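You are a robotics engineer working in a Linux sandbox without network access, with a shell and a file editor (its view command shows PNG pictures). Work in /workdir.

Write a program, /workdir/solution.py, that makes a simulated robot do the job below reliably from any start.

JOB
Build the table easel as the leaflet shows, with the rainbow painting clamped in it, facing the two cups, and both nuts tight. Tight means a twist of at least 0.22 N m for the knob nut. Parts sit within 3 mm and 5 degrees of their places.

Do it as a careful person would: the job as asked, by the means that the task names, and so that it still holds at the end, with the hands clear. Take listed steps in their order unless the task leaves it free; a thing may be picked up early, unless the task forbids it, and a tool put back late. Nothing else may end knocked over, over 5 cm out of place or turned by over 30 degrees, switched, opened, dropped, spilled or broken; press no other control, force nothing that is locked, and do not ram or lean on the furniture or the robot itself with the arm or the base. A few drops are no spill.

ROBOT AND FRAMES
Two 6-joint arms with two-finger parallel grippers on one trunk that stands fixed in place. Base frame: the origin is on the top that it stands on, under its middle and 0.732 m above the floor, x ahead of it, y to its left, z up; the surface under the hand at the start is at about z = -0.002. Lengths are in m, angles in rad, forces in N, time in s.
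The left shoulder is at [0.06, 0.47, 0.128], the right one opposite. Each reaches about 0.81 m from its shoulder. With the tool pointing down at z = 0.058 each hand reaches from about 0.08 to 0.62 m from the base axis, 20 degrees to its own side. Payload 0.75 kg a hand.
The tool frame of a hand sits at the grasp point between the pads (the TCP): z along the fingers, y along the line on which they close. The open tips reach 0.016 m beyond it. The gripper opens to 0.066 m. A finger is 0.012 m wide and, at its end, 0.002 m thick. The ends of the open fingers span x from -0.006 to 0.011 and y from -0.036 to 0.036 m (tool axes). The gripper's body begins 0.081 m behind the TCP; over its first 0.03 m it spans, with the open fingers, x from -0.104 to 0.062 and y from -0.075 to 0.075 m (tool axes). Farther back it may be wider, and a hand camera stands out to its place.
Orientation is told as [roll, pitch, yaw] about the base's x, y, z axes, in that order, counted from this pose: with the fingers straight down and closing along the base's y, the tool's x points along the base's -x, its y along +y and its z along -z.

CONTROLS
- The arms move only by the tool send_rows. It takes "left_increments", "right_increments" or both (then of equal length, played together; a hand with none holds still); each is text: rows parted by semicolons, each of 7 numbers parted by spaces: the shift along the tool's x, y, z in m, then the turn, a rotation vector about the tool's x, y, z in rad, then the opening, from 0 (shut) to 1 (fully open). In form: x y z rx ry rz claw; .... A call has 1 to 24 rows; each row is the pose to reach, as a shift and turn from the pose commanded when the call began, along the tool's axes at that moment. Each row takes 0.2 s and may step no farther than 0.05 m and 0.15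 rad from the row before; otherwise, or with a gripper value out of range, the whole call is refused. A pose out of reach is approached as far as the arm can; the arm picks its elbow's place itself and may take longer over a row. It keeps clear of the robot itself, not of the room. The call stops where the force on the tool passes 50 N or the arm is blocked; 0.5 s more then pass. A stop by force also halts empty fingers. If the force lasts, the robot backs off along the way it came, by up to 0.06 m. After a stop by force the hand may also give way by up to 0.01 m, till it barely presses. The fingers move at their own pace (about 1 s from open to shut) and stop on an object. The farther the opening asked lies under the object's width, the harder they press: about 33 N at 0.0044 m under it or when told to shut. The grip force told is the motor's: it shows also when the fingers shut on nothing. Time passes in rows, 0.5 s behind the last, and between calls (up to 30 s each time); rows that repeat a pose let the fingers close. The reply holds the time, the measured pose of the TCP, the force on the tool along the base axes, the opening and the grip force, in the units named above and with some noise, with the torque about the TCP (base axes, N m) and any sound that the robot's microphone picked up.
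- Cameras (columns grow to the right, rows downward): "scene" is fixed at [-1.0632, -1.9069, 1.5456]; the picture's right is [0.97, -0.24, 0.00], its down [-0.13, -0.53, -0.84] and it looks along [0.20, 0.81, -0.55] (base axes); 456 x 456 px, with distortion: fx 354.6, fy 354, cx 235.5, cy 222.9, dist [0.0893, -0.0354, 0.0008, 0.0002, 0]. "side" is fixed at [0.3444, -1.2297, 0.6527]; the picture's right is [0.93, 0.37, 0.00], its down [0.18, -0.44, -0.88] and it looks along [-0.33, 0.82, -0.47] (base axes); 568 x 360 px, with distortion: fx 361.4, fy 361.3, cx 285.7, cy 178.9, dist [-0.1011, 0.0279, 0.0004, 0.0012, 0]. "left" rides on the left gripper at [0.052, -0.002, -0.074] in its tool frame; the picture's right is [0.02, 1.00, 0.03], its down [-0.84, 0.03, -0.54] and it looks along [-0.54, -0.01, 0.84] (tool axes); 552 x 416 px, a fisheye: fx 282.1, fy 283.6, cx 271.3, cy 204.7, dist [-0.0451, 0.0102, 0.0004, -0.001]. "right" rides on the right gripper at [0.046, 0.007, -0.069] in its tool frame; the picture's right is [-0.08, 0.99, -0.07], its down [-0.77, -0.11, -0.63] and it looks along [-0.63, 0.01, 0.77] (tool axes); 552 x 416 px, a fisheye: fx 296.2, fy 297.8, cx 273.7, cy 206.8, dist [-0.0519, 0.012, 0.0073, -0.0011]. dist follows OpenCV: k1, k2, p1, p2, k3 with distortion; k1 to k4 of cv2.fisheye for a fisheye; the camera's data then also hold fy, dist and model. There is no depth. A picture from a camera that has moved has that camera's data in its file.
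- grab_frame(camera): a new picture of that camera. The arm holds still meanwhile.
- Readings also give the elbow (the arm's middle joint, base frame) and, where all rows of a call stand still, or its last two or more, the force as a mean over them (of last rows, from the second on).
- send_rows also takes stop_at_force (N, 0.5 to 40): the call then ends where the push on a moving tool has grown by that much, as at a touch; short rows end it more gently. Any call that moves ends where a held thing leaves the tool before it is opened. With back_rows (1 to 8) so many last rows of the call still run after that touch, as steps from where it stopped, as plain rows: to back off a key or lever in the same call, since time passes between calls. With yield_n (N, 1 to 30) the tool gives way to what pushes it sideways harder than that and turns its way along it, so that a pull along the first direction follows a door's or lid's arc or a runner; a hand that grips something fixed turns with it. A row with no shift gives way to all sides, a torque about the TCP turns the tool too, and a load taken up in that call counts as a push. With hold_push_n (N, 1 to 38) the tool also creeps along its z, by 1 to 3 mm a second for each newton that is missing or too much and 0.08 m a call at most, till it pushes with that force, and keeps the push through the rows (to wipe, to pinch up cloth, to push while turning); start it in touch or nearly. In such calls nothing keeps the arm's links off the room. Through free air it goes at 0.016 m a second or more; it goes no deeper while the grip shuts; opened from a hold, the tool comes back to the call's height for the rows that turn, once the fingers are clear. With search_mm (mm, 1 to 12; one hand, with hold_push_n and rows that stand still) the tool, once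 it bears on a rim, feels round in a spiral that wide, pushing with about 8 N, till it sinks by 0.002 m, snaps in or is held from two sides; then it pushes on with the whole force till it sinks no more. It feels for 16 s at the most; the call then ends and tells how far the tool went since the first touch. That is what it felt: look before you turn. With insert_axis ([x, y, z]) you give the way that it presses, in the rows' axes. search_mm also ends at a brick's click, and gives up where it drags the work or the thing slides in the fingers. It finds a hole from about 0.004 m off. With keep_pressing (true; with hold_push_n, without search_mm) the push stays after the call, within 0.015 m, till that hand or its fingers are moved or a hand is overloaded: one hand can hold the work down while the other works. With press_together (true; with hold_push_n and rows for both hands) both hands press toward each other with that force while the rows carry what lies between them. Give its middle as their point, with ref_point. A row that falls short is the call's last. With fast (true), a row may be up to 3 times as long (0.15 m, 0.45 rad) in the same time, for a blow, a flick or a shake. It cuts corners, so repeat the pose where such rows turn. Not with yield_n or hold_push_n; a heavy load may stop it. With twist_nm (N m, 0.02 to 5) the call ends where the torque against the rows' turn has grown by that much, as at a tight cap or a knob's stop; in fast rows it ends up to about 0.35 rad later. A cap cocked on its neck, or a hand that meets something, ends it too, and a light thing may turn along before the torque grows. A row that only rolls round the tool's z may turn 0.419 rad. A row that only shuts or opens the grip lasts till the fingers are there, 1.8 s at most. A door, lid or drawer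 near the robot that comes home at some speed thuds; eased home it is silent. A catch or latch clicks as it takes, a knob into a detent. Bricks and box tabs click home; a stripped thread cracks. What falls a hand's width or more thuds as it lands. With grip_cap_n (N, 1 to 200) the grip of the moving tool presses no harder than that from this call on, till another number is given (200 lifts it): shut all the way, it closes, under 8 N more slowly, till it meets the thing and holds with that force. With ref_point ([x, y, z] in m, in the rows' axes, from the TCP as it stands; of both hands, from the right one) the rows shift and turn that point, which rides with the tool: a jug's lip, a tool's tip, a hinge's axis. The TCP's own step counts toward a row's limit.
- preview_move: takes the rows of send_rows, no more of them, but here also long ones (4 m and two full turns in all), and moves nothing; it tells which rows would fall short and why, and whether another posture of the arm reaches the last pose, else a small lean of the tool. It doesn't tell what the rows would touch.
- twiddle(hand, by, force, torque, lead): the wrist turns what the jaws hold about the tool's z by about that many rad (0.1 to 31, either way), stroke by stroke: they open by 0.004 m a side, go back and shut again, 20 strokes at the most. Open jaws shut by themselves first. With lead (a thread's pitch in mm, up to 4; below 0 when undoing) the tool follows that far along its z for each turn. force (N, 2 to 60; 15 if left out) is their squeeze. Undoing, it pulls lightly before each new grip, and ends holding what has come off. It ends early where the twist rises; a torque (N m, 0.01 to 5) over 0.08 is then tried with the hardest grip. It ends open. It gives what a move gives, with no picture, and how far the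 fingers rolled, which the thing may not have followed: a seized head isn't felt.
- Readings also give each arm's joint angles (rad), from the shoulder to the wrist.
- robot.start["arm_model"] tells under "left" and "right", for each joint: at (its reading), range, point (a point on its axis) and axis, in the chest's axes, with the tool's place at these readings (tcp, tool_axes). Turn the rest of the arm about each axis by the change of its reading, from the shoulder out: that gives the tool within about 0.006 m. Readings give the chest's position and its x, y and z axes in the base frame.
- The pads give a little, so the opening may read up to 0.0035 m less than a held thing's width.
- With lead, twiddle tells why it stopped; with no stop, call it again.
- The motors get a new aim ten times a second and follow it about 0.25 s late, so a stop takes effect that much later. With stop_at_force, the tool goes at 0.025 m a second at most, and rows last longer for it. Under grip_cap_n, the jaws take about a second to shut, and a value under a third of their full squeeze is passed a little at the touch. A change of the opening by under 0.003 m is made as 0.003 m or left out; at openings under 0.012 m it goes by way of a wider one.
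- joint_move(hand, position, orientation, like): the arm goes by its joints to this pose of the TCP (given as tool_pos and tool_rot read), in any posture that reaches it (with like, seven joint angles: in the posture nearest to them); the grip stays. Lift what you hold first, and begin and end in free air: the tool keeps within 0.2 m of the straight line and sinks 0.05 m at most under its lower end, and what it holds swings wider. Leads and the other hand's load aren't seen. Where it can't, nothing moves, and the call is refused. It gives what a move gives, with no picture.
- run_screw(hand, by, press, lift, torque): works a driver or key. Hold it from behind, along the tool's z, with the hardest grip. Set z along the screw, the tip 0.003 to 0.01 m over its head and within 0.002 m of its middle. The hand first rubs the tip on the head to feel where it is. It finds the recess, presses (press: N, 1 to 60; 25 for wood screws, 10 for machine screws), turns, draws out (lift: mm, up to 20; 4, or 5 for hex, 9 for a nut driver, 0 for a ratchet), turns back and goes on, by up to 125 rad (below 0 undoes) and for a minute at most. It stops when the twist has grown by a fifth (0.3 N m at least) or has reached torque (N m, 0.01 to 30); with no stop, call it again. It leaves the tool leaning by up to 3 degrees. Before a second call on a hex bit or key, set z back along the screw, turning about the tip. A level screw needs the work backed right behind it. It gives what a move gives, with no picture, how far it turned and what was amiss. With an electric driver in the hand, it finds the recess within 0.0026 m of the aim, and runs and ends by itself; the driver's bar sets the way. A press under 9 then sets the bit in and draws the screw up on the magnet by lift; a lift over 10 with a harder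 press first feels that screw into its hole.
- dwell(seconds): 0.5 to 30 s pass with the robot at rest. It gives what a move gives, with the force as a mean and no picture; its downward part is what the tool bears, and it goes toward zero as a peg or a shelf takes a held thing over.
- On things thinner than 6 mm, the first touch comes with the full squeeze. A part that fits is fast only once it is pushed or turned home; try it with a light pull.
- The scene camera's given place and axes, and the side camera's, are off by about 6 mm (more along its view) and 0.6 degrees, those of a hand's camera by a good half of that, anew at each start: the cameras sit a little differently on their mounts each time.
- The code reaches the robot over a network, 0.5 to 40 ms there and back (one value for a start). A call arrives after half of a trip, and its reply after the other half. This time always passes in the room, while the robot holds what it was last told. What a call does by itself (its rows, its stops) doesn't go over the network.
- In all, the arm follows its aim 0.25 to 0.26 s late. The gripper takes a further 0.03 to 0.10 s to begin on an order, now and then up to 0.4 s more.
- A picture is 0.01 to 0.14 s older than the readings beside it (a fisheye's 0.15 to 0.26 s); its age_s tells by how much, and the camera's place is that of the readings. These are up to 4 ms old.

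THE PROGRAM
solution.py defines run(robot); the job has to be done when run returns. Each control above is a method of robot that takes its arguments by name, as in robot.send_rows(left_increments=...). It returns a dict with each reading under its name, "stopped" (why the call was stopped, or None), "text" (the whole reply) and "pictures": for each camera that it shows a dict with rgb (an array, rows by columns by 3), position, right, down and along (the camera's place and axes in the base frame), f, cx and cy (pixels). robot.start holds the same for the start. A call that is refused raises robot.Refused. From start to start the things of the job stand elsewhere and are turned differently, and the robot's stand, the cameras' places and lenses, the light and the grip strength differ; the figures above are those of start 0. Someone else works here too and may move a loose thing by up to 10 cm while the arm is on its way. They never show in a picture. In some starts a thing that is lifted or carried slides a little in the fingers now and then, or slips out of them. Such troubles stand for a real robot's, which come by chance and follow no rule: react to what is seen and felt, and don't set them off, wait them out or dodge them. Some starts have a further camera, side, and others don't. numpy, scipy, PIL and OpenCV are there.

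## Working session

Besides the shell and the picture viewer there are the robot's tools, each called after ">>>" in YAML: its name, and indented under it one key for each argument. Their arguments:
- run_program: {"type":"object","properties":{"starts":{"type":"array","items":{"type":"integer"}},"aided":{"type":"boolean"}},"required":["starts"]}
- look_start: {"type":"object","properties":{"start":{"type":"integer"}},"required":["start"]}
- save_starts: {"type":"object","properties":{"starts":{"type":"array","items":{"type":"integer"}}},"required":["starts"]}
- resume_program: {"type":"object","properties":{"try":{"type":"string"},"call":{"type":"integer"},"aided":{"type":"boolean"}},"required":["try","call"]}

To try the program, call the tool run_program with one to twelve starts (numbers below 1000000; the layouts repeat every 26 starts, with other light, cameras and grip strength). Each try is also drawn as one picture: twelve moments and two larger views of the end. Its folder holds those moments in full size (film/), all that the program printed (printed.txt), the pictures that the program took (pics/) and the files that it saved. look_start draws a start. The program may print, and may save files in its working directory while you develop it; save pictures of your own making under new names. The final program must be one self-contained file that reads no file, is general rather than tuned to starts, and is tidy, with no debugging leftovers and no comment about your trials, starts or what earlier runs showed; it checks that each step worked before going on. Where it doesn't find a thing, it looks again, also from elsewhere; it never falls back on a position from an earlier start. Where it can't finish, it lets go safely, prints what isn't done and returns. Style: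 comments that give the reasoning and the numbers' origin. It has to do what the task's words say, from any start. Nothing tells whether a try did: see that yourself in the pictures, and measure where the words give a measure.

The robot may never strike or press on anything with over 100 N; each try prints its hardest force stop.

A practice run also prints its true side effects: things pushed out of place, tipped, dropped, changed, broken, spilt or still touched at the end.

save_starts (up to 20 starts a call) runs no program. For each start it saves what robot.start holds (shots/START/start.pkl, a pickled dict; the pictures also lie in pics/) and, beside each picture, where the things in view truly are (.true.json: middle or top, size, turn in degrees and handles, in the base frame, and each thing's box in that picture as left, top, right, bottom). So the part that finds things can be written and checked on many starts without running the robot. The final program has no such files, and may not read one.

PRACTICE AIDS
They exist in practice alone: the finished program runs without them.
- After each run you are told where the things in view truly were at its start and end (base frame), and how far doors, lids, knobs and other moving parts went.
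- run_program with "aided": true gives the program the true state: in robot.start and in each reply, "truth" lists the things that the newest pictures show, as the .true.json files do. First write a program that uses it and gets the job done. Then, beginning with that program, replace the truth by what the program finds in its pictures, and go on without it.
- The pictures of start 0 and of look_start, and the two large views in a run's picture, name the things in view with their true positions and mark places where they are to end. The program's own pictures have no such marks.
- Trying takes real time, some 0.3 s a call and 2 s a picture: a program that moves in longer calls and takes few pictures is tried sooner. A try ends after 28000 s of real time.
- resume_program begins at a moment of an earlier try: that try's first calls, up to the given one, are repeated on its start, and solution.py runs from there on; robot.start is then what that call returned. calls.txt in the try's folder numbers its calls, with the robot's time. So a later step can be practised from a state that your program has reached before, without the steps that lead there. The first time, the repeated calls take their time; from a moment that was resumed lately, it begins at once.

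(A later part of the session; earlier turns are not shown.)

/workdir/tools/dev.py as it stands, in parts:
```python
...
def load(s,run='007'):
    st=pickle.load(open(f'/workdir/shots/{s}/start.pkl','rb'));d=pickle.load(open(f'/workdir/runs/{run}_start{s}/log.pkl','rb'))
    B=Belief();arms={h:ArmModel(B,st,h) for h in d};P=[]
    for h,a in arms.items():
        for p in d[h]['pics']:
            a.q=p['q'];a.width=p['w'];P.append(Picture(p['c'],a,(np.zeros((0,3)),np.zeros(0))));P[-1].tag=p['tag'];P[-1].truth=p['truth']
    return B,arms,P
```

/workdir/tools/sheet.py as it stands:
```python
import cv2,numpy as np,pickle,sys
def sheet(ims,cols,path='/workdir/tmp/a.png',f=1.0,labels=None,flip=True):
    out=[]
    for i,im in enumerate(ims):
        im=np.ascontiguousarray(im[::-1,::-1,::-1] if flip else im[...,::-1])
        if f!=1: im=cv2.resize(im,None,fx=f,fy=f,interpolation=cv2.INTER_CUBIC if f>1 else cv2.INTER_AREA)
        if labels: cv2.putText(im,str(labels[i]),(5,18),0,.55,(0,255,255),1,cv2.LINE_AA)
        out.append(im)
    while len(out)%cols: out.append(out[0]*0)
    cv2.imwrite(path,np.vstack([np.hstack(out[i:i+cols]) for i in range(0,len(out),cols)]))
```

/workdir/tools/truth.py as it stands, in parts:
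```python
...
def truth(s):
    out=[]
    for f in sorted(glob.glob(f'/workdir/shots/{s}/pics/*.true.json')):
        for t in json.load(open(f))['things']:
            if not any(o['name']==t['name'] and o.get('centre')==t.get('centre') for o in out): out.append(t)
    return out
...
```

```bash
cd /workdir && sed -n 125,160p src/f_vision.py; cat exp/phys.py exp/common.py exp/e2.py; cat tools/mk.sh tools/view.py; python - <<'E'
import sys;sys.path.insert(0,'tools')
from truth import truth
for t in truth(0): print(t)
E
```

```text
class Outline:
    """Points on those edges of a body that a picture should show."""

    def __init__(self, picture, body, others):
        self.picture, shape = picture, body.shape
        facing = (shape.faces * (body.local(picture.eye) - shape.points)[:, None]).sum(2) > 0
        crease = facing.all(1) & ((shape.faces[:, 0] * shape.faces[:, 1]).sum(1) < 0.6)
        k = np.flatnonzero((facing.sum(1) == 1) | crease)
        k = k[picture.shows(body.world(shape.points[k]))]
        cells = (picture.project(body.world(shape.points[k])) / 3).astype(int)     # one point in 3 pixels
        k = k[np.unique(cells @ [2000, 2] + crease[k], return_index=True)[1]]
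        self.points, self.along, self.side = shape.points[k], shape.along[k], np.ones(len(k))
        self.place(body)
        to = body.world(self.points) - picture.eye
        far = np.linalg.norm(to, axis=1)
        rays = [unit(to)] + [picture.rays(self.pixels + step * self.normals) for step in (1.8, -1.8)]
        depth, stuff, normal, sunk, which = [a.reshape(3, len(k), *a.shape[1:])
                                             for a in cast([body] + others, picture.eye, np.vstack(rays))]
        # Each normal is made to point at the body's own outer face. A crease counts only if both faces show.
        own = (which[1:] == 0) & (np.einsum("snk,nfk->snf", normal[1:], shape.faces[k] @ body.T[:3, :3].T).max(2) > 0.5)
        miss = np.where(own, abs(np.minimum(depth[1:], 9) - far) + sunk[1:] - 0.01 * crease[k] * normal[1:, :, 2], 9)
        inner = miss.argmin(0)
        keep = (depth[0] > far - 0.4 * MM) & np.where(crease[k], own.all(0), own.any(0))
        self.stuff = stuff[1 + inner, np.arange(len(k))][keep]
        # Where the same material lies on both sides an edge may well be too faint to find.
        self.faint = ((stuff[1] == stuff[2]) & (sunk[1] == sunk[2]))[keep] & (shape is not PAINTING)
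        self.points, self.along, self.side = self.points[keep], self.along[keep], (1 - 2 * inner)[keep]
        self.place(body)

    def place(self, body):
        """Pixels, normals, and how a shift, turn or growth of the body moves each point along its normal."""
        view = inv(self.picture.pose) @ body.T
        points = self.points * body.size
        self.pixels = self.picture.lens(apply(view, points))
        slope = np.stack([self.picture.lens(apply(view, points + 1e-5 * e)) - self.pixels for e in np.eye(3)], 2) / 1e-5
        self.tangents = unit(np.einsum("nij,nj->ni", slope, self.along))

np.set_printoptions(precision=1,suppress=True,linewidth=200)
def part(n,i=0): return np.array([T for T,m in zip(BT,BN) if m==n][i])
def sh(x=0,y=0,z=0): return shift(x*S*MM,y*S*MM,z*S*MM)
class CArm(XArm):
    def __init__(s,robot,h):
        XArm.__init__(s,robot,h);c={k:np.array(v) for k,v in CAL[h].items()};s.off=c['off']
        sol=s.k.solve
        s.k.solve=lambda T:min((sol(T,f) for f in(0,1)),key=lambda r:(r[1]<0)*100+norm(r[0]-s.q))
        s.B=shift(*s.k.shoulder+c['bpos'])@turn(np.r_[c['btilt'],0])@shift(*-s.k.shoulder)
    def true(s): return s.B@s.k.forward(s.k.solve(s.T)[0]+s.off)
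    def cmd(s,T):
        q,m=s.k.solve(inv(s.B)@T)
        if m<0: raise Exception('unreachable %s %s'%(m,q))
        return s.k.forward(q-s.off)
    def jto(s,T,**kw): return s.joint(s.cmd(T),**kw)
    def lto(s,T,**kw): return s.line(s.cmd(T),**kw)
    def by(s,d,step=.01,**kw):
        T=s.true();g=gap(s.cmd(T),s.cmd(moved(T,d)));return s.line(nudged(s.aim,g),step=step,**kw)
    def servo(s,T,ref=(0,0,0),tol=.0004,n=15,w=(1,1,.4)):
        F=shift(*ref)
        for i in range(n):
            A=s.true();e=gap(A@F,T@F)
            if norm(e[:3]*w)<tol and norm(e[3:])<.015: break
            if norm(e[3:])<.008: e[3:]=0
            e[:3]*=max(1,.0007/norm(e[:3]))
            s.line(nudged(s.aim,gap(s.cmd(A),s.cmd(nudged(A@F,e)@inv(F)))),step=.005)
        print('  servo',i,gap(s.true()@F,T@F)*1e3)
    def descend(s,T,ref,depth,d=-Z,step=.001,lagmax=.006,verbose=True):
        F=shift(*ref);p0=(T@F)[:3,3];sent=0;z0=((s.true()@F)[:3,3]-p0)@d;best=0
        while True:
            A=s.true();e=p0-(A@F)[:3,3];went=-e@d
            if verbose: print('   ',round(went*1e3,1),(e+went*d)*1e3,s.F)
            if went>=depth or sent-(went-z0)>lagmax: print('  went',went*1e3,s.F);return went
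            s.by(d*step+.6*(e+went*d));sent+=step
    def tell(s,*names):
        s.snap()
        for t in s.pics[-1]['truth']:
            if t['name'] in names: print('  T',t['name'],t['centre'],t['yaw'],t['tilt'],t['foot_top_z'],{k:v for k,v in t.items() if k not in('name','centre','size','yaw','tilt','foot_top_z','box')} or '')
    def pick(s,G,claw,up=.08,**kw):
        s.jto(moved(G,Z*up),claw=claw);s.lto(moved(G,Z*.02));s.servo(moved(G,Z*.02),tol=.001);s.by(-Z*.02);s.servo(G,tol=.0007);s.rows([s.aim],claw=0,**kw);print('  grip',s.w,s.o[s.h+'_grasp_force']);return s.true()
    def hover(s,T,ref=(0,0,0),d=-Z,tol=.0005,n=8,back=.015,side=.006):
        F=shift(*ref);A=s.cmd(T);errs=[];t=unit(np.cross(Z,A[:3,3]-.2*A[:3,2]-s.k.shoulder))
        if t@d>0: t=-t
        for i in range(n):
            b=-d*back+t*side
            s.rows([between(s.aim,moved(A,b),.5),moved(A,b),moved(A,b),moved(A,b*.55),moved(A,b*.25),moved(A,b*.08),A])
            e=gap(s.true()@F,T@F);al=e[:3]@d;errs.append((round(norm(e[:3]-al*d)*1e3,1),round(float(al)*1e3,1),round(norm(e[3:])*1e3)))
            if errs[-1][0]<tol*1e3 and abs(al)<.0015: break
            if i==0 and norm(e[3:])>.012: A=nudged(A@F,e)@inv(F)
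            else: A=moved(A,e[:3]*(1 if i==0 else .8))
        print('  hover',errs)
    def pick(s,G,claw,up=.08,**kw):
        s.jto(moved(G,Z*up),claw=claw);s.lto(moved(G,Z*.03));s.hover(G,tol=.001,side=.004);s.rows([s.aim],claw=0,**kw);print('  grip',s.w,s.o[s.h+'_grasp_force']);return s.true()
    def push(s,d,n,rows=5,**kw):
        p=s.true();o=s.rows([s.aim]*rows,hold_push_n=n,insert_axis=(p[:3,:3].T@d).tolist(),**kw);print('  push',gap(p,s.true())*1e3,s.F,s.say())
    def say(s): return [l for l in s.o['text'].split('\n') if not l.startswith(('left_','right_','chest','clock'))]
    def sync(s):
        s.aim=s.T.copy()


import pickle
class XArm:
    def __init__(s,robot,h):
        s.r=robot;s.h=h;s.k=Kinematics(robot.start['arm_model'][h],np.array(robot.start['chest position']))
        s.log=[];s.aim=None;s.claw=1.0
        s.take(robot.start);s.aim=s.T.copy()
        c=robot.start['pictures'][h]
        s.mount=inv(s.T)@pose(np.column_stack([c['right'],c['down'],c['along']]),c['position'])
        s.pics=[]
    def take(s,o):
        h=s.h;s.o=o
        s.T=pose(from_rpy(o[h+'_tool_rot']),o[h+'_tool_pos']);s.q=s.k.from_reading(o[h+'_joint angles'])
        s.F=np.array(o[h+'_contact_force']);s.w=o[h+'_width']
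        s.log.append(dict(aim=s.aim,T=s.T,q=s.q,F=s.F,w=s.w,t=o['clock'],tq=o[h+'_torque']))
    def rows(s,Ts,claw=None,**kw):
        if claw is not None:s.claw=claw
        for i in range(0,len(Ts),24):
            rs=[]
            for T in Ts[i:i+24]:
                D=inv(s.aim)@T
                rs.append(' '.join('%.5f'%v for v in np.r_[D[:3,3],rotvec(D),s.claw]))
            o=s.r.send_rows(**{s.h+'_increments':';'.join(rs)},**kw)
            s.aim=T.copy();s.take(o)
            if o['stopped']: print('STOPPED',o['stopped']);return o
            ex=[k for k in o if 'short' in k or 'sound' in k]
            if ex: print([(k,o[k]) for k in ex])
        return o
    def line(s,T,step=.04,claw=None,hold=0,**kw):
        g=gap(s.aim,T);n=max(1,int(math.ceil(max(norm(g[:3])/step,norm(g[3:])/.14))))
        return s.rows([between(s.aim,T,(i+1)/n) for i in range(n)]+[T]*hold,claw,**kw)
    def joint(s,T,**kw):
        q0,_=s.k.solve(s.aim);q1,m=s.k.solve(T)
        if m<0: print('unreachable',m);return None
        n=1
        while 1:
            Ts=[s.k.forward(q0+(q1-q0)*i/n) for i in range(n+1)]
            if all(norm(gap(a,b)[:3])<.048 and norm(gap(a,b)[3:])<.145 for a,b in zip(Ts,Ts[1:])):break
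            n+=1
        return s.rows(Ts[1:]+[T],**kw)
    def via(s,T,z=.2):
        if s.k.solve(T)[1]<0: print('unreachable');return None
        up=lambda A:[B for B in (moved(A,Z*max(0,zz-A[2,3])) for zz in (z,z-.03,z-.06,0)) if s.k.solve(B)[1]>0][0]
        if s.aim[2,3]<z-.01: s.line(up(s.aim))
        o=s.joint(up(T))
        if T[2,3]<z-.01: o=s.line(T,hold=1)
        return o
    def look(s,p,d,dist,yaw=None):
        """tool z along d; target sits 12 deg off tool z from camera"""
        p=np.array(p,float);best=None
        for y in ([yaw] if yaw is not None else [heading(p-s.k.shoulder)]):
            R=frame(d,-rot(y*Z)@X-Z*.01)
            T=pose(R,p-R@(s.mount[:3,3]+dist*unit([-.25,0,1])))
        return T
    def snap(s,tag=''):
        o=s.r.grab_frame(camera=s.h);c=o['pictures'][s.h]
        s.pics.append(dict(c=c,T=s.T,q=s.q,aim=s.aim,w=s.w,tag=tag,h=s.h,truth=o.get('truth'),F=s.F));return c
def dump(*arms):
    pickle.dump({a.h:dict(log=a.log,pics=a.pics,mount=a.mount) for a in arms},open('log.pkl','wb'))

def run(robot):
    L,R=XArm(robot,'left'),XArm(robot,'right')
    def sp(a,hd,r=.27,z=.29,tilt=-8):
        y=hd*DEG*(1 if a is R else -1)
        return pose(rot(y*Z)@rot(-tilt*DEG*Y)@TOOL_DOWN,np.r_[(a.k.shoulder+rot(y*Z)@X*r)[:2],z])
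    try:
        for a in (L,R): a.joint(sp(a,-22))
        for a in (L,R):
            for hd in (-22,8,38,66,94):
                if hd!=-22: a.joint(sp(a,hd))
                a.snap('survey')
            a.joint(sp(a,50,.40,.24,0));a.snap('near')
            a.joint(sp(a,20,.33,.2,15),claw=.4);a.snap('half')
            a.joint(sp(a,0,.25,.25,25),claw=0);a.rows([a.aim]*3);a.snap('shut')
    finally: dump(L,R)
#!/bin/bash
# usage: mk.sh exp/e1.py  -> solution.py = a_geom+b_kin+common+exp
cd /workdir; cat src/a_geom.py exp/old_kin.py exp/common.py "$@" > solution.py; python3 -m py_compile solution.py
import sys,pickle,glob;sys.path.insert(0,'/workdir/tools')
from sheet import sheet
d=pickle.load(open(sorted(glob.glob('/workdir/runs/*/log.pkl'))[-1],'rb'))
P=d[sys.argv[1]]['pics'];I=eval(sys.argv[2]) if len(sys.argv)>2 else range(len(P));print(len(P))
sheet([P[i]['c']['rgb'] for i in I],int(sys.argv[3]) if len(sys.argv)>3 else 3,f=float(sys.argv[4]) if len(sys.argv)>4 else 1,labels=list(I))
{'name': 'easel base', 'centre': [0.195, 0.068, 0.016], 'size': [0.194, 0.177, 0.035], 'yaw': 174.0, 'tilt': 0, 'foot_top_z': [-0.002, 0.033], 'box': [78, -48, 245, 124]}
{'name': 'upright', 'centre': [0.296, 0.33, 0.021], 'size': [0.019, 0.014, 0.246], 'yaw': -78.0, 'tilt': 92, 'foot_top_z': [0.006, 0.036], 'box': [274, 92, 449, 134]}
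{'name': 'upright', 'centre': [0.365, 0.355, 0.024], 'size': [0.019, 0.014, 0.246], 'yaw': -175.0, 'tilt': 90, 'foot_top_z': [0.014, 0.033], 'box': [292, 146, 453, 177]}
{'name': 'ledge peg', 'centre': [0.181, 0.415, 0.014], 'size': [0.016, 0.016, 0.042], 'yaw': -175.0, 'tilt': 90, 'foot_top_z': [0.004, 0.023], 'box': [413, 27, 446, 48]}
{'name': 'ledge peg', 'centre': [0.213, 0.343, 0.014], 'size': [0.016, 0.016, 0.042], 'yaw': -169.0, 'tilt': 90, 'foot_top_z': [0.004, 0.023], 'box': [363, 40, 398, 60]}
{'name': 'foot rail', 'centre': [0.256, -0.149, 0.006], 'size': [0.163, 0.031, 0.016], 'yaw': 94.0, 'tilt': 0, 'foot_top_z': [-0.002, 0.014], 'box': [25, 75, 101, 120]}
{'name': 'ledge', 'centre': [0.356, -0.219, 0.014], 'size': [0.163, 0.052, 0.031], 'yaw': -99.0, 'tilt': 0, 'foot_top_z': [-0.002, 0.029], 'box': [14, 128, 83, 183]}
{'name': 'rainbow painting', 'centre': [0.423, 0.325, 0.055], 'size': [0.123, 0.016, 0.099], 'yaw': -75.0, 'tilt': 0, 'foot_top_z': [0.006, 0.105], 'box': [312, 185, 377, 243]}
{'name': 'clamp bar', 'centre': [0.397, 0.026, 0.005], 'size': [0.163, 0.052, 0.021], 'yaw': 118.0, 'tilt': 11, 'foot_top_z': [-0.01, 0.02], 'box': [113, 130, 207, 190]}
{'name': 'head rail', 'centre': [0.455, -0.362, 0.004], 'size': [0.155, 0.025, 0.012], 'yaw': -11.0, 'tilt': 0, 'foot_top_z': [-0.002, 0.01], 'box': [11, 165, 35, 223]}
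{'name': 'steel cup', 'centre': [0.273, -0.281, 0.013], 'size': [0.035, 0.035, 0.029], 'yaw': -54.0, 'tilt': 0, 'foot_top_z': [-0.002, 0.027], 'box': [6, 107, 29, 134]}
{'name': 'steel cup', 'centre': [0.142, -0.278, 0.013], 'size': [0.035, 0.035, 0.029], 'yaw': 0.0, 'tilt': 0, 'foot_top_z': [-0.002, 0.027], 'box': [-5, 35, 27, 75]}
{'name': 'knob nut', 'centre': [0.13, 0.316, 0.005], 'size': [0.03, 0.03, 0.014], 'yaw': -62.0, 'tilt': 0, 'foot_top_z': [-0.002, 0.012], 'box': [347, -25, 377, 2]}
{'name': 'knob nut', 'centre': [0.432, 0.188, 0.005], 'size': [0.03, 0.03, 0.014], 'yaw': -137.0, 'tilt': 0, 'foot_top_z': [-0.002, 0.012], 'box': [251, 184, 271, 205]}
{'name': 'peg board', 'centre': [0.216, 0.328, 0.003], 'size': [0.209, 0.052, 0.01], 'yaw': -79.0, 'tilt': 0, 'foot_top_z': [-0.002, 0.008], 'box': [285, 10, 448, 95]}
{'name': 'upright board', 'centre': [0.326, 0.349, 0.006], 'size': [0.264, 0.087, 0.016], 'yaw': -78.0, 'tilt': 0, 'foot_top_z': [-0.002, 0.014], 'box': [280, 75, 462, 177]}
```

View /workdir/tmp/a.png

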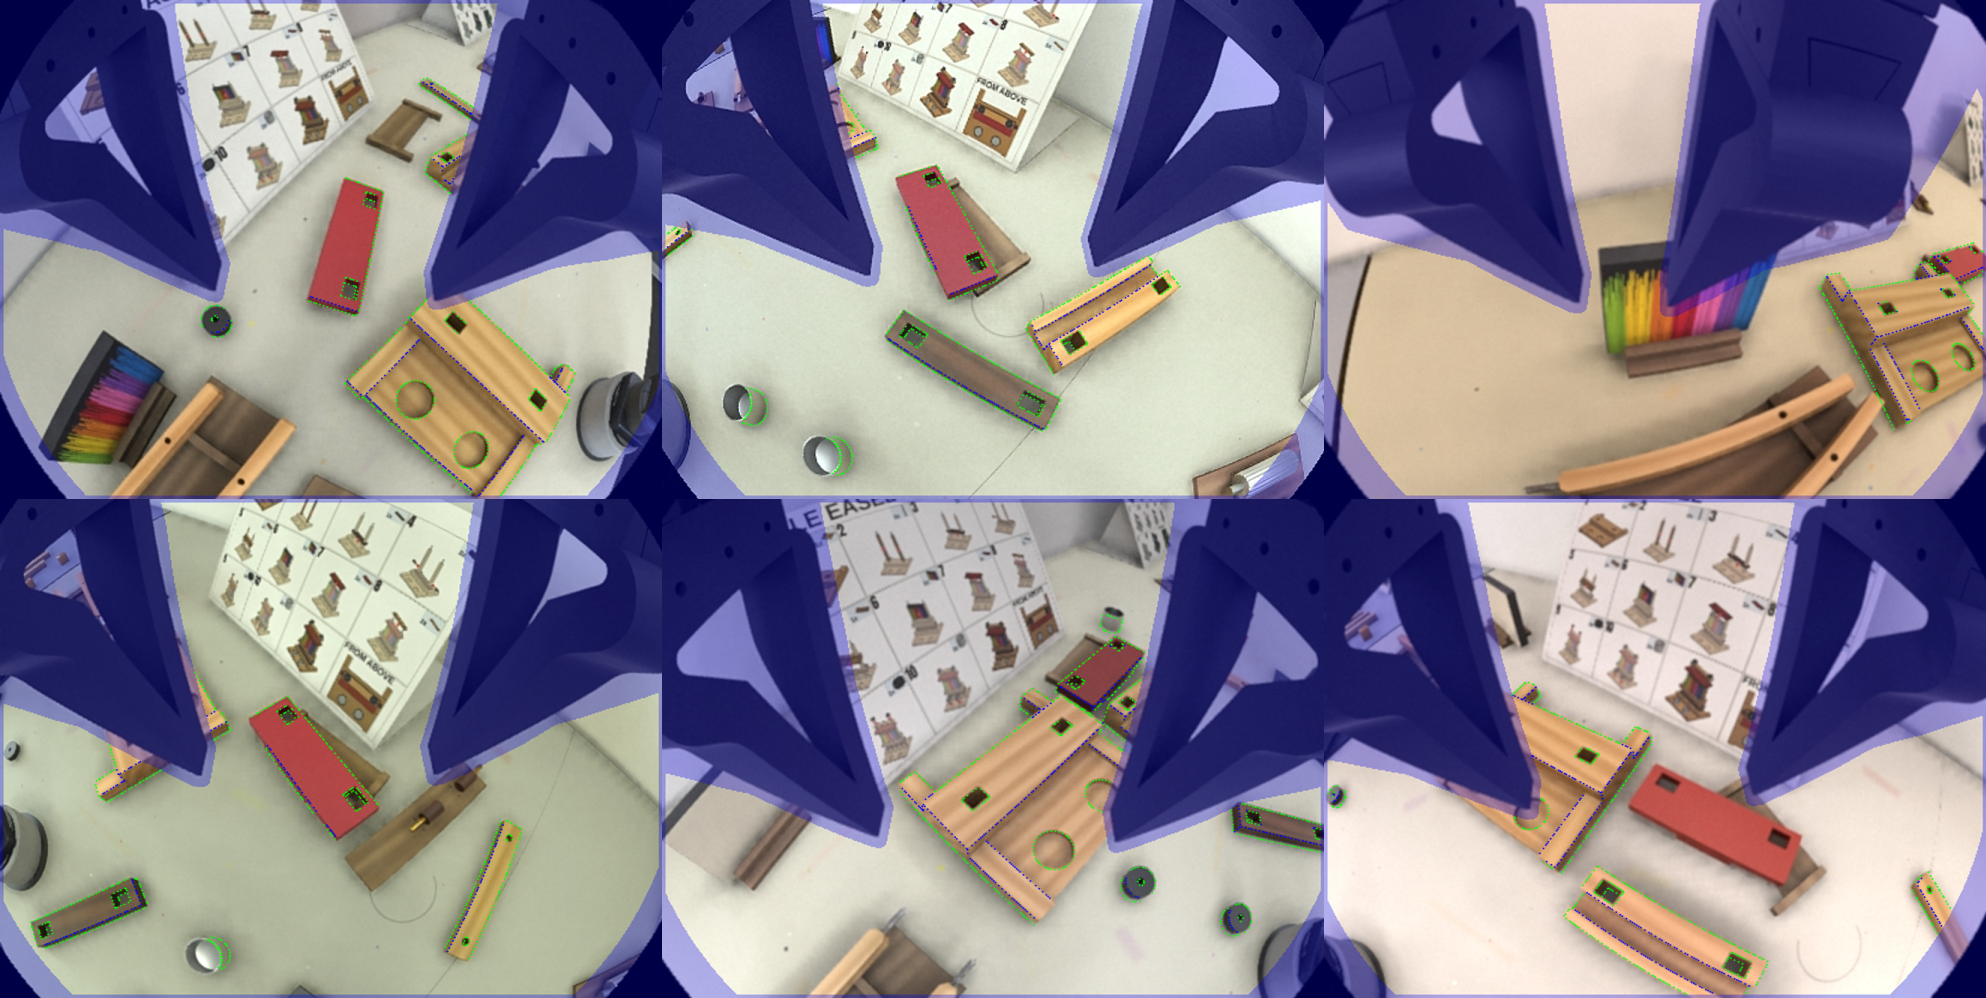

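View /workdir/tmp/lay1.png

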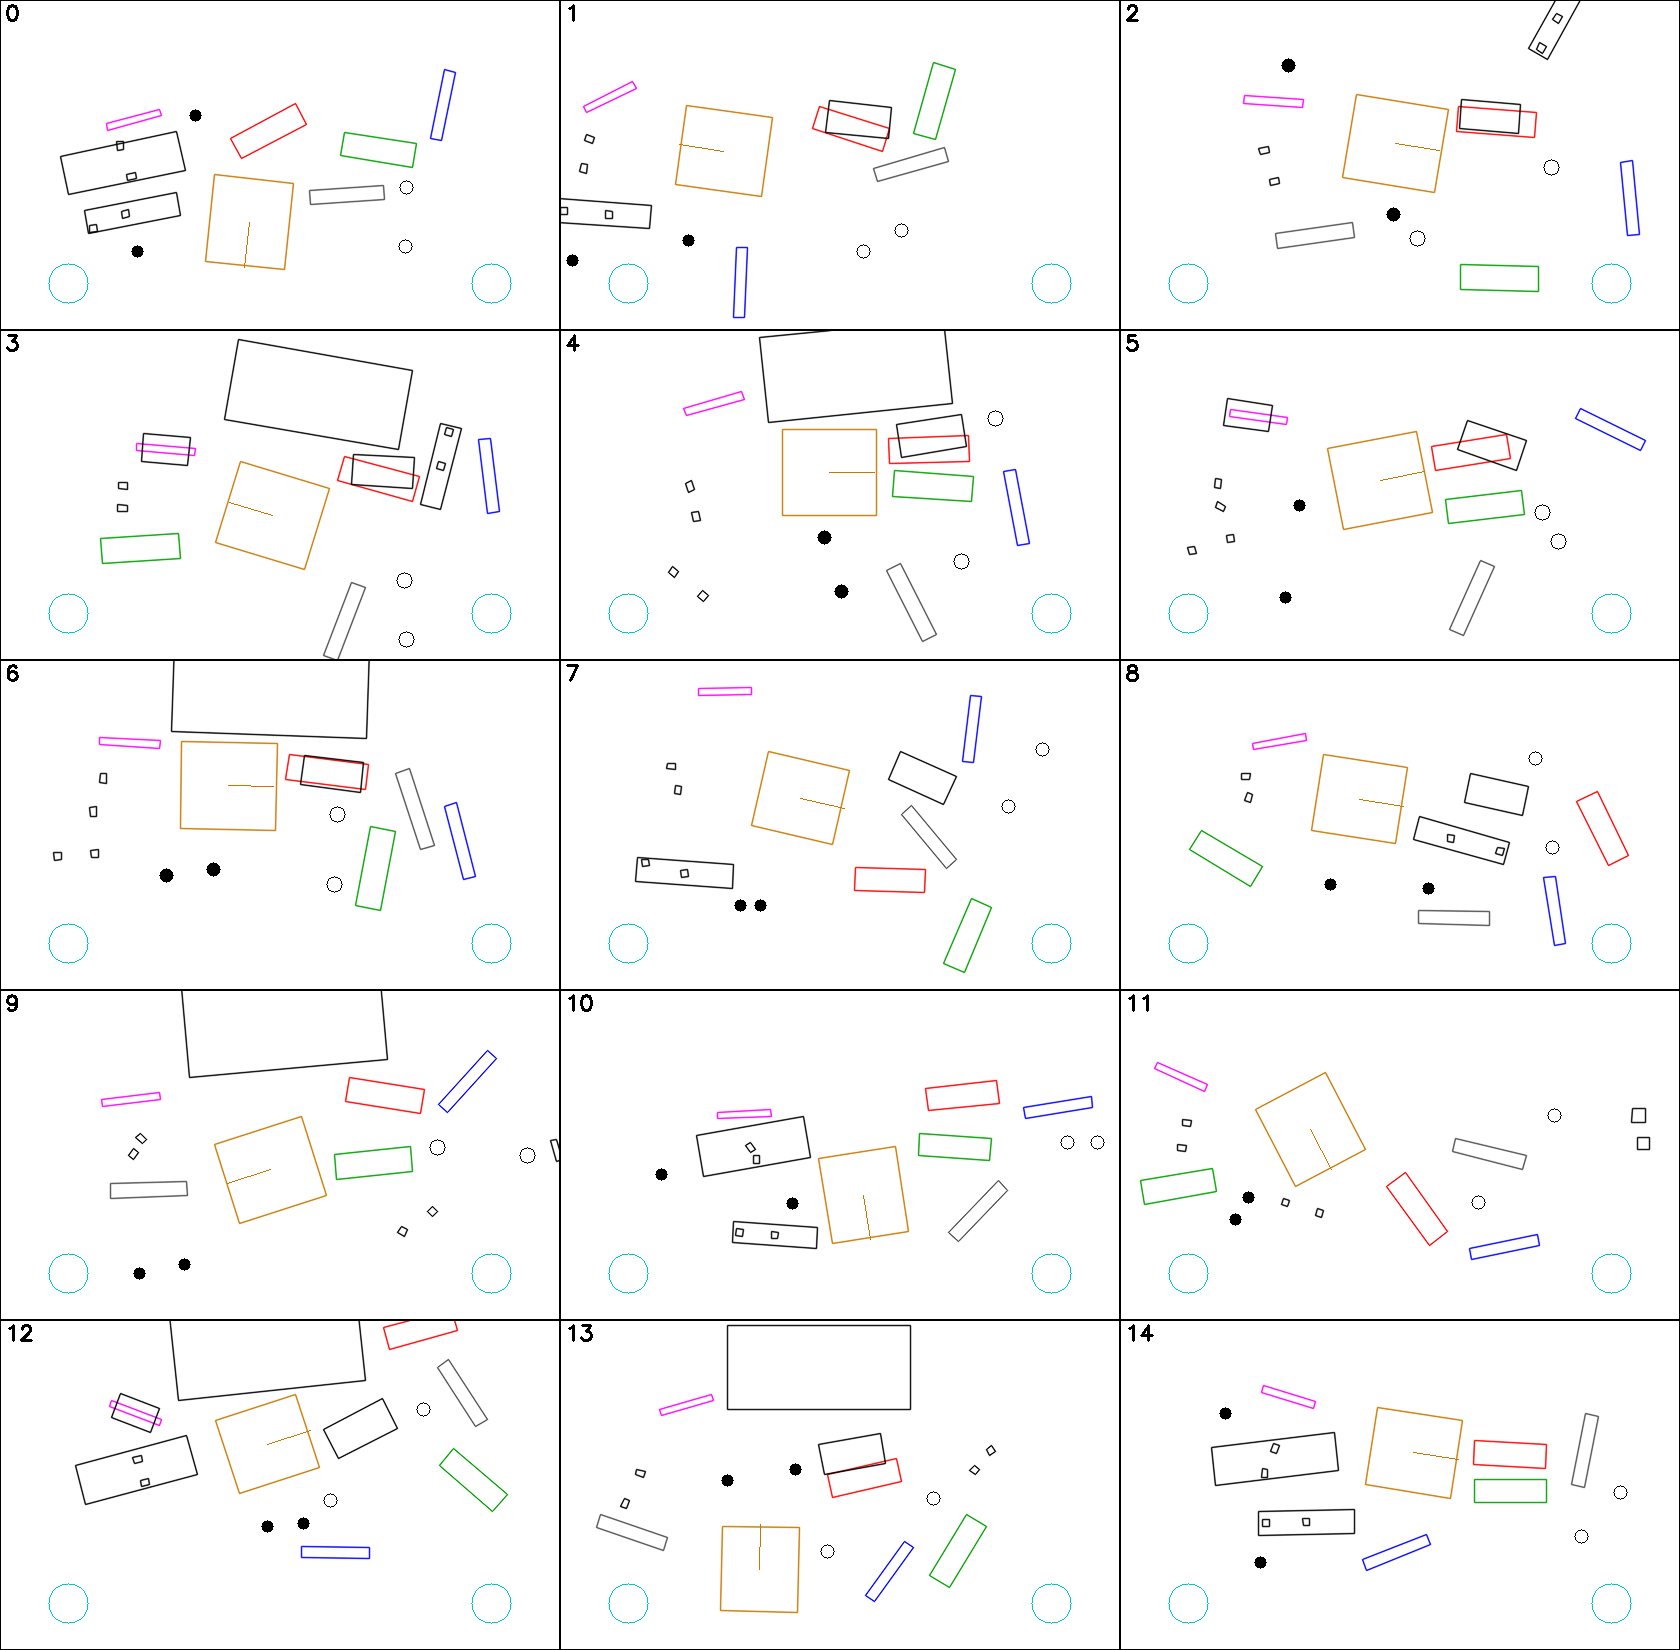

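View /workdir/tmp/lay2.png

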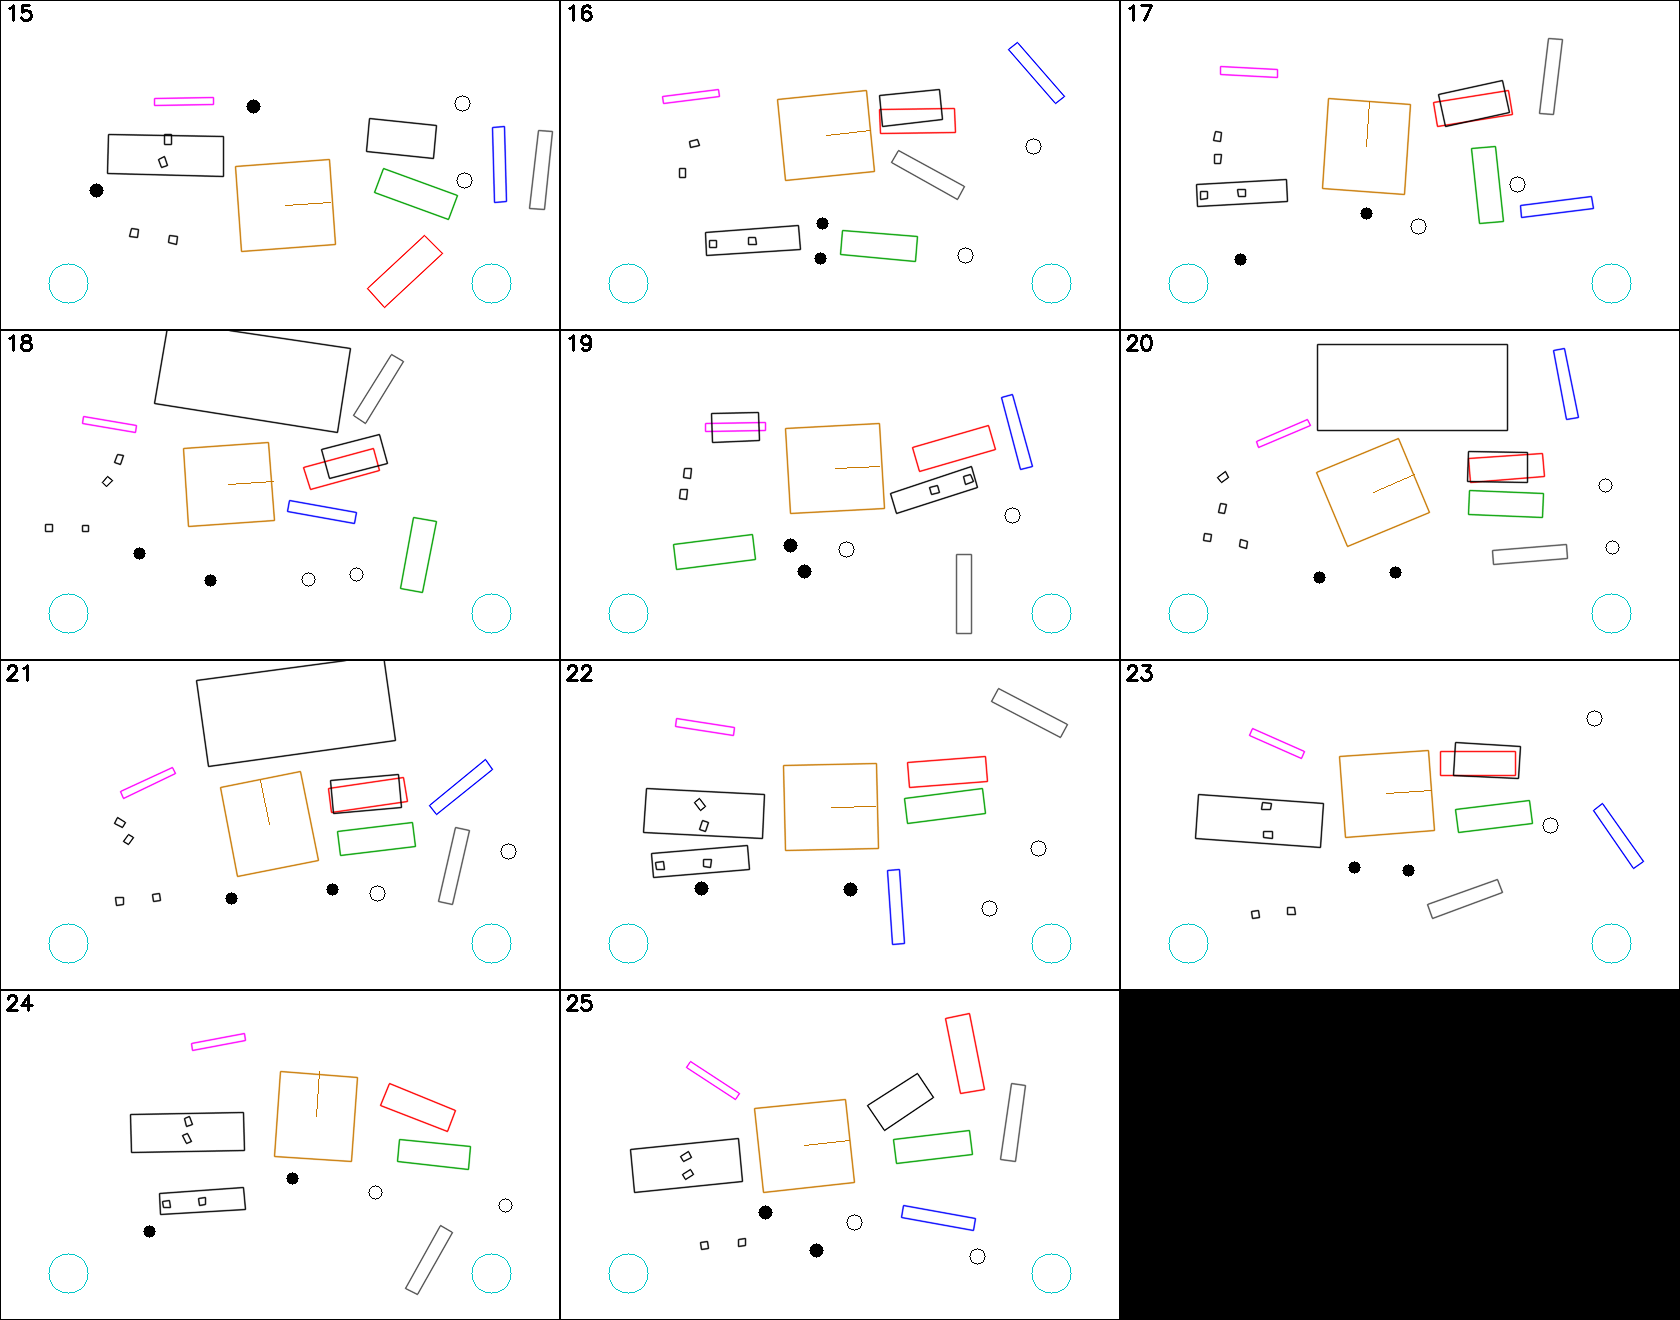

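```bash
cd /workdir && python - <<'E'
import numpy as np
np.set_printoptions(precision=2,suppress=True,linewidth=220)
N='NOTHING, WOOD, BROWN, RED, BLACK, STEEL'.split(', ')
for st in range(1,6):
    print(N[st])
    for top in (1,0):
        A=[]
        for s in range(12):
            D=np.load(f'tmp/col{s}.npy');d=D[(D[:,0]==st)&((D[:,4]>.7)==top)]
            if len(d)>20: A.append(np.percentile(d[:,1:4],[10,50,90],axis=0).T.ravel())
        A=np.array(A)
        if len(A): print(' top' if top else ' side','min',A.min(0),'\n      max',A.max(0))
E
cat > tmp/v2.py <<'E'
exec(open('/workdir/tools/dev.py').read())
B,arms,P=load(int(sys.argv[1]))
sheet([P[i].rgb.astype(np.uint8) for i in (0,1,2,3,4,5,8,9,10,11,12,13)],4,f=.85,labels=[0,1,2,3,4,5,8,9,10,11,12,13])
E
python tmp/v2.py 8
```

```text
WOOD
 top min [-0.46 -0.17 -0.08  0.12  0.15  0.2   0.11  0.14  0.17] 
      max [-0.18  0.03  0.19  0.23  0.27  0.31  0.25  0.33  0.38]
 side min [-0.78 -0.55 -0.34  0.15  0.19  0.24  0.16  0.2   0.25] 
      max [-0.48 -0.29 -0.09  0.27  0.31  0.37  0.32  0.4   0.47]
BROWN
 top min [-0.83 -0.73 -0.64  0.13  0.16  0.18 -0.07 -0.05 -0.02] 
      max [-0.62 -0.51 -0.42  0.19  0.22  0.26  0.07  0.11  0.15]
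 side min [-1.41 -1.21 -0.96  0.14  0.15  0.16  0.    0.02  0.04] 
      max [-1.05 -0.91 -0.72  0.19  0.27  0.3   0.14  0.23  0.29]
RED
 top min [-0.46 -0.42 -0.39  0.56  0.64  0.71 -0.3  -0.27 -0.24] 
      max [-0.16 -0.05 -0.01  0.86  0.92  0.99  0.03  0.07  0.14]
 side min [-1.35 -1.14 -0.79  0.38  0.61  0.74 -0.27 -0.25 -0.12] 
      max [-0.49 -0.34 -0.2   0.83  0.95  1.01  0.07  0.28  0.33]
BLACK
 top min [-1.21 -1.11 -0.98 -0.05 -0.04 -0.03 -0.19 -0.15 -0.13] 
      max [-0.79 -0.68 -0.61 -0.01 -0.    0.01 -0.06 -0.05 -0.04]
 side min [-1.53 -1.25 -1.07 -0.06 -0.01  0.01 -0.33 -0.09 -0.04] 
      max [-1.39 -1.17 -0.92 -0.    0.02  0.07 -0.05 -0.02  0.01]
STEEL
 side min [-0.71 -0.6  -0.52 -0.02 -0.01  0.   -0.11 -0.05 -0.04] 
      max [-0.36 -0.2   0.02  0.02  0.04  0.08  0.04  0.08  0.1 ]
```

View /workdir/tmp/a.png

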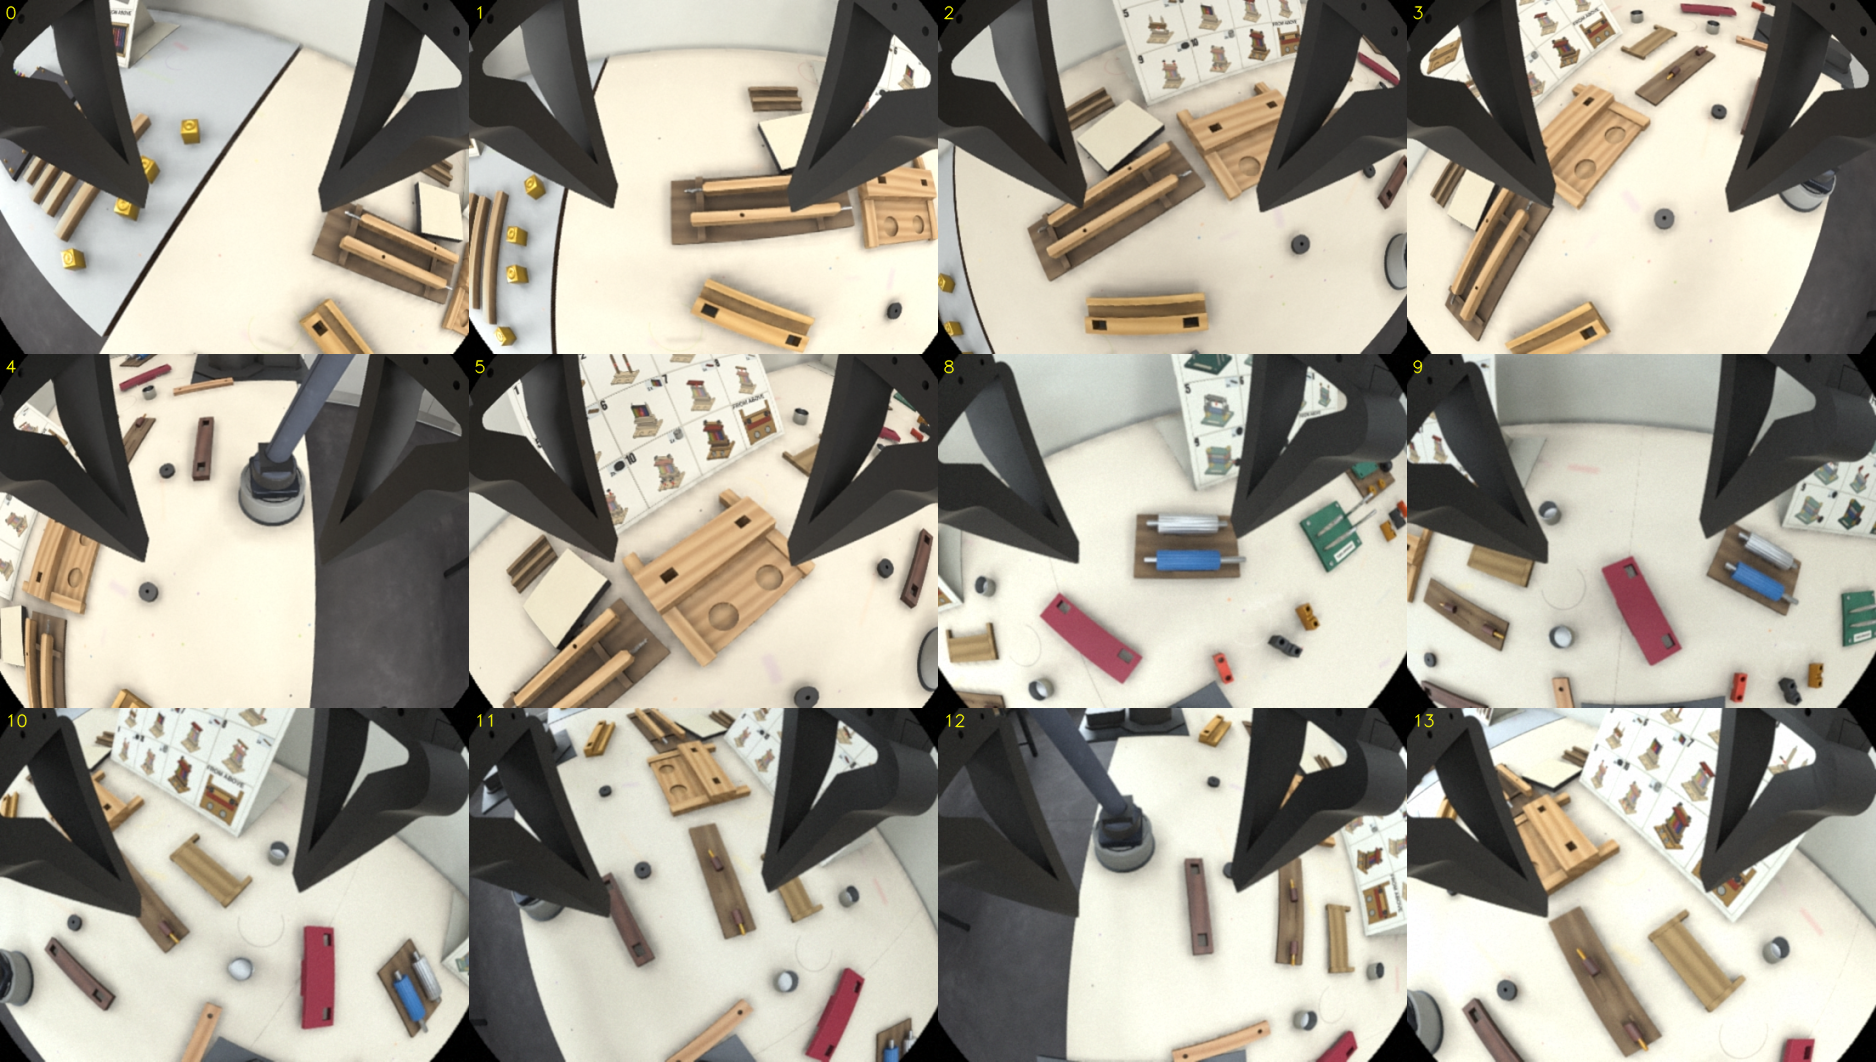

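```bash
cd /workdir && python - <<'E'
import sys;sys.path.insert(0,'tools')
from truth import truth
from collections import defaultdict
D=defaultdict(list)
for s in range(26):
    T=truth(s);z0=[t for t in T if t['name']=='easel base'][0]['foot_top_z'][0]
    for t in T: D[t['name']].append((t['tilt'],round((t['centre'][2]-z0)*1e3)))
for k,v in D.items(): print(k,len(v),sorted(set(v)))
E
cat > tmp/v3.py <<'E'
exec(open('/workdir/tools/dev.py').read())
d=pickle.load(open('/workdir/runs/006_start4/log.pkl','rb'))
for h in d: print(h,[(i,p['tag']) for i,p in enumerate(d[h]['pics'])])
P=d['left']['pics']
sheet([p['c']['rgb'] for p in P],5,f=.7,labels=list(range(len(P))))
E
python tmp/v3.py
```

```text
easel base 26 [(0, 17), (0, 18), (0, 19)]
upright 52 [(90, 10), (90, 25), (90, 26), (90, 27), (90, 28), (91, 25), (91, 26), (92, 23), (92, 24), (93, 23), (95, 19)]
ledge peg 50 [(90, 15), (90, 16), (91, 16)]
foot rail 26 [(0, 7), (0, 8), (0, 9)]
ledge 26 [(0, 15), (0, 16), (0, 17)]
rainbow painting 26 [(0, 47), (0, 48), (0, 50), (0, 55), (0, 56), (0, 57), (0, 58), (0, 59), (0, 60), (0, 61), (0, 62), (85, 13), (86, 12), (90, 8)]
clamp bar 26 [(0, 13), (0, 14), (0, 15), (3, 12), (3, 13), (4, 13), (7, 11), (11, 6), (11, 7)]
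head rail 26 [(0, 5), (0, 6), (0, 7)]
steel cup 52 [(0, 14), (0, 15), (0, 16)]
knob nut 50 [(0, 6), (0, 7), (0, 8)]
peg board 13 [(0, 5), (0, 6)]
upright board 9 [(0, 7), (0, 8)]
clamp rest 18 [(0, 5), (0, 6), (0, 7), (180, 5), (180, 6)]
leaflet 9 [(0, 124), (0, 129), (0, 130), (0, 132), (0, 133), (0, 136), (0, 139)]
slotted block 4 [(0, 9), (0, 10), (0, 11)]
top block 1 [(0, 10)]
top roller 1 [(90, 23)]
drive roller 1 [(90, 22)]
left [(0, 'easel base0'), (1, 'easel base0'), (2, 'easel base0'), (3, 'easel base0'), (4, 'easel base0'), (5, 'upright0'), (6, 'upright0'), (7, 'upright0'), (8, 'upright0'), (9, 'upright0'), (10, 'ledge peg1'), (11, 'ledge peg1'), (12, 'ledge peg1'), (13, 'knob nut0'), (14, 'knob nut0')]
right [(0, 'easel base0'), (1, 'easel base0'), (2, 'ledge0'), (3, 'ledge0'), (4, 'ledge0'), (5, 'ledge0'), (6, 'ledge0'), (7, 'clamp bar0'), (8, 'clamp bar0'), (9, 'clamp bar0'), (10, 'foot rail0'), (11, 'foot rail0'), (12, 'head rail0'), (13, 'head rail0'), (14, 'steel cup1'), (15, 'steel cup1'), (16, 'leaf'), (17, 'leaf'), (18, 'leaf'), (19, 'leaf'), (20, 'leaf')]
```

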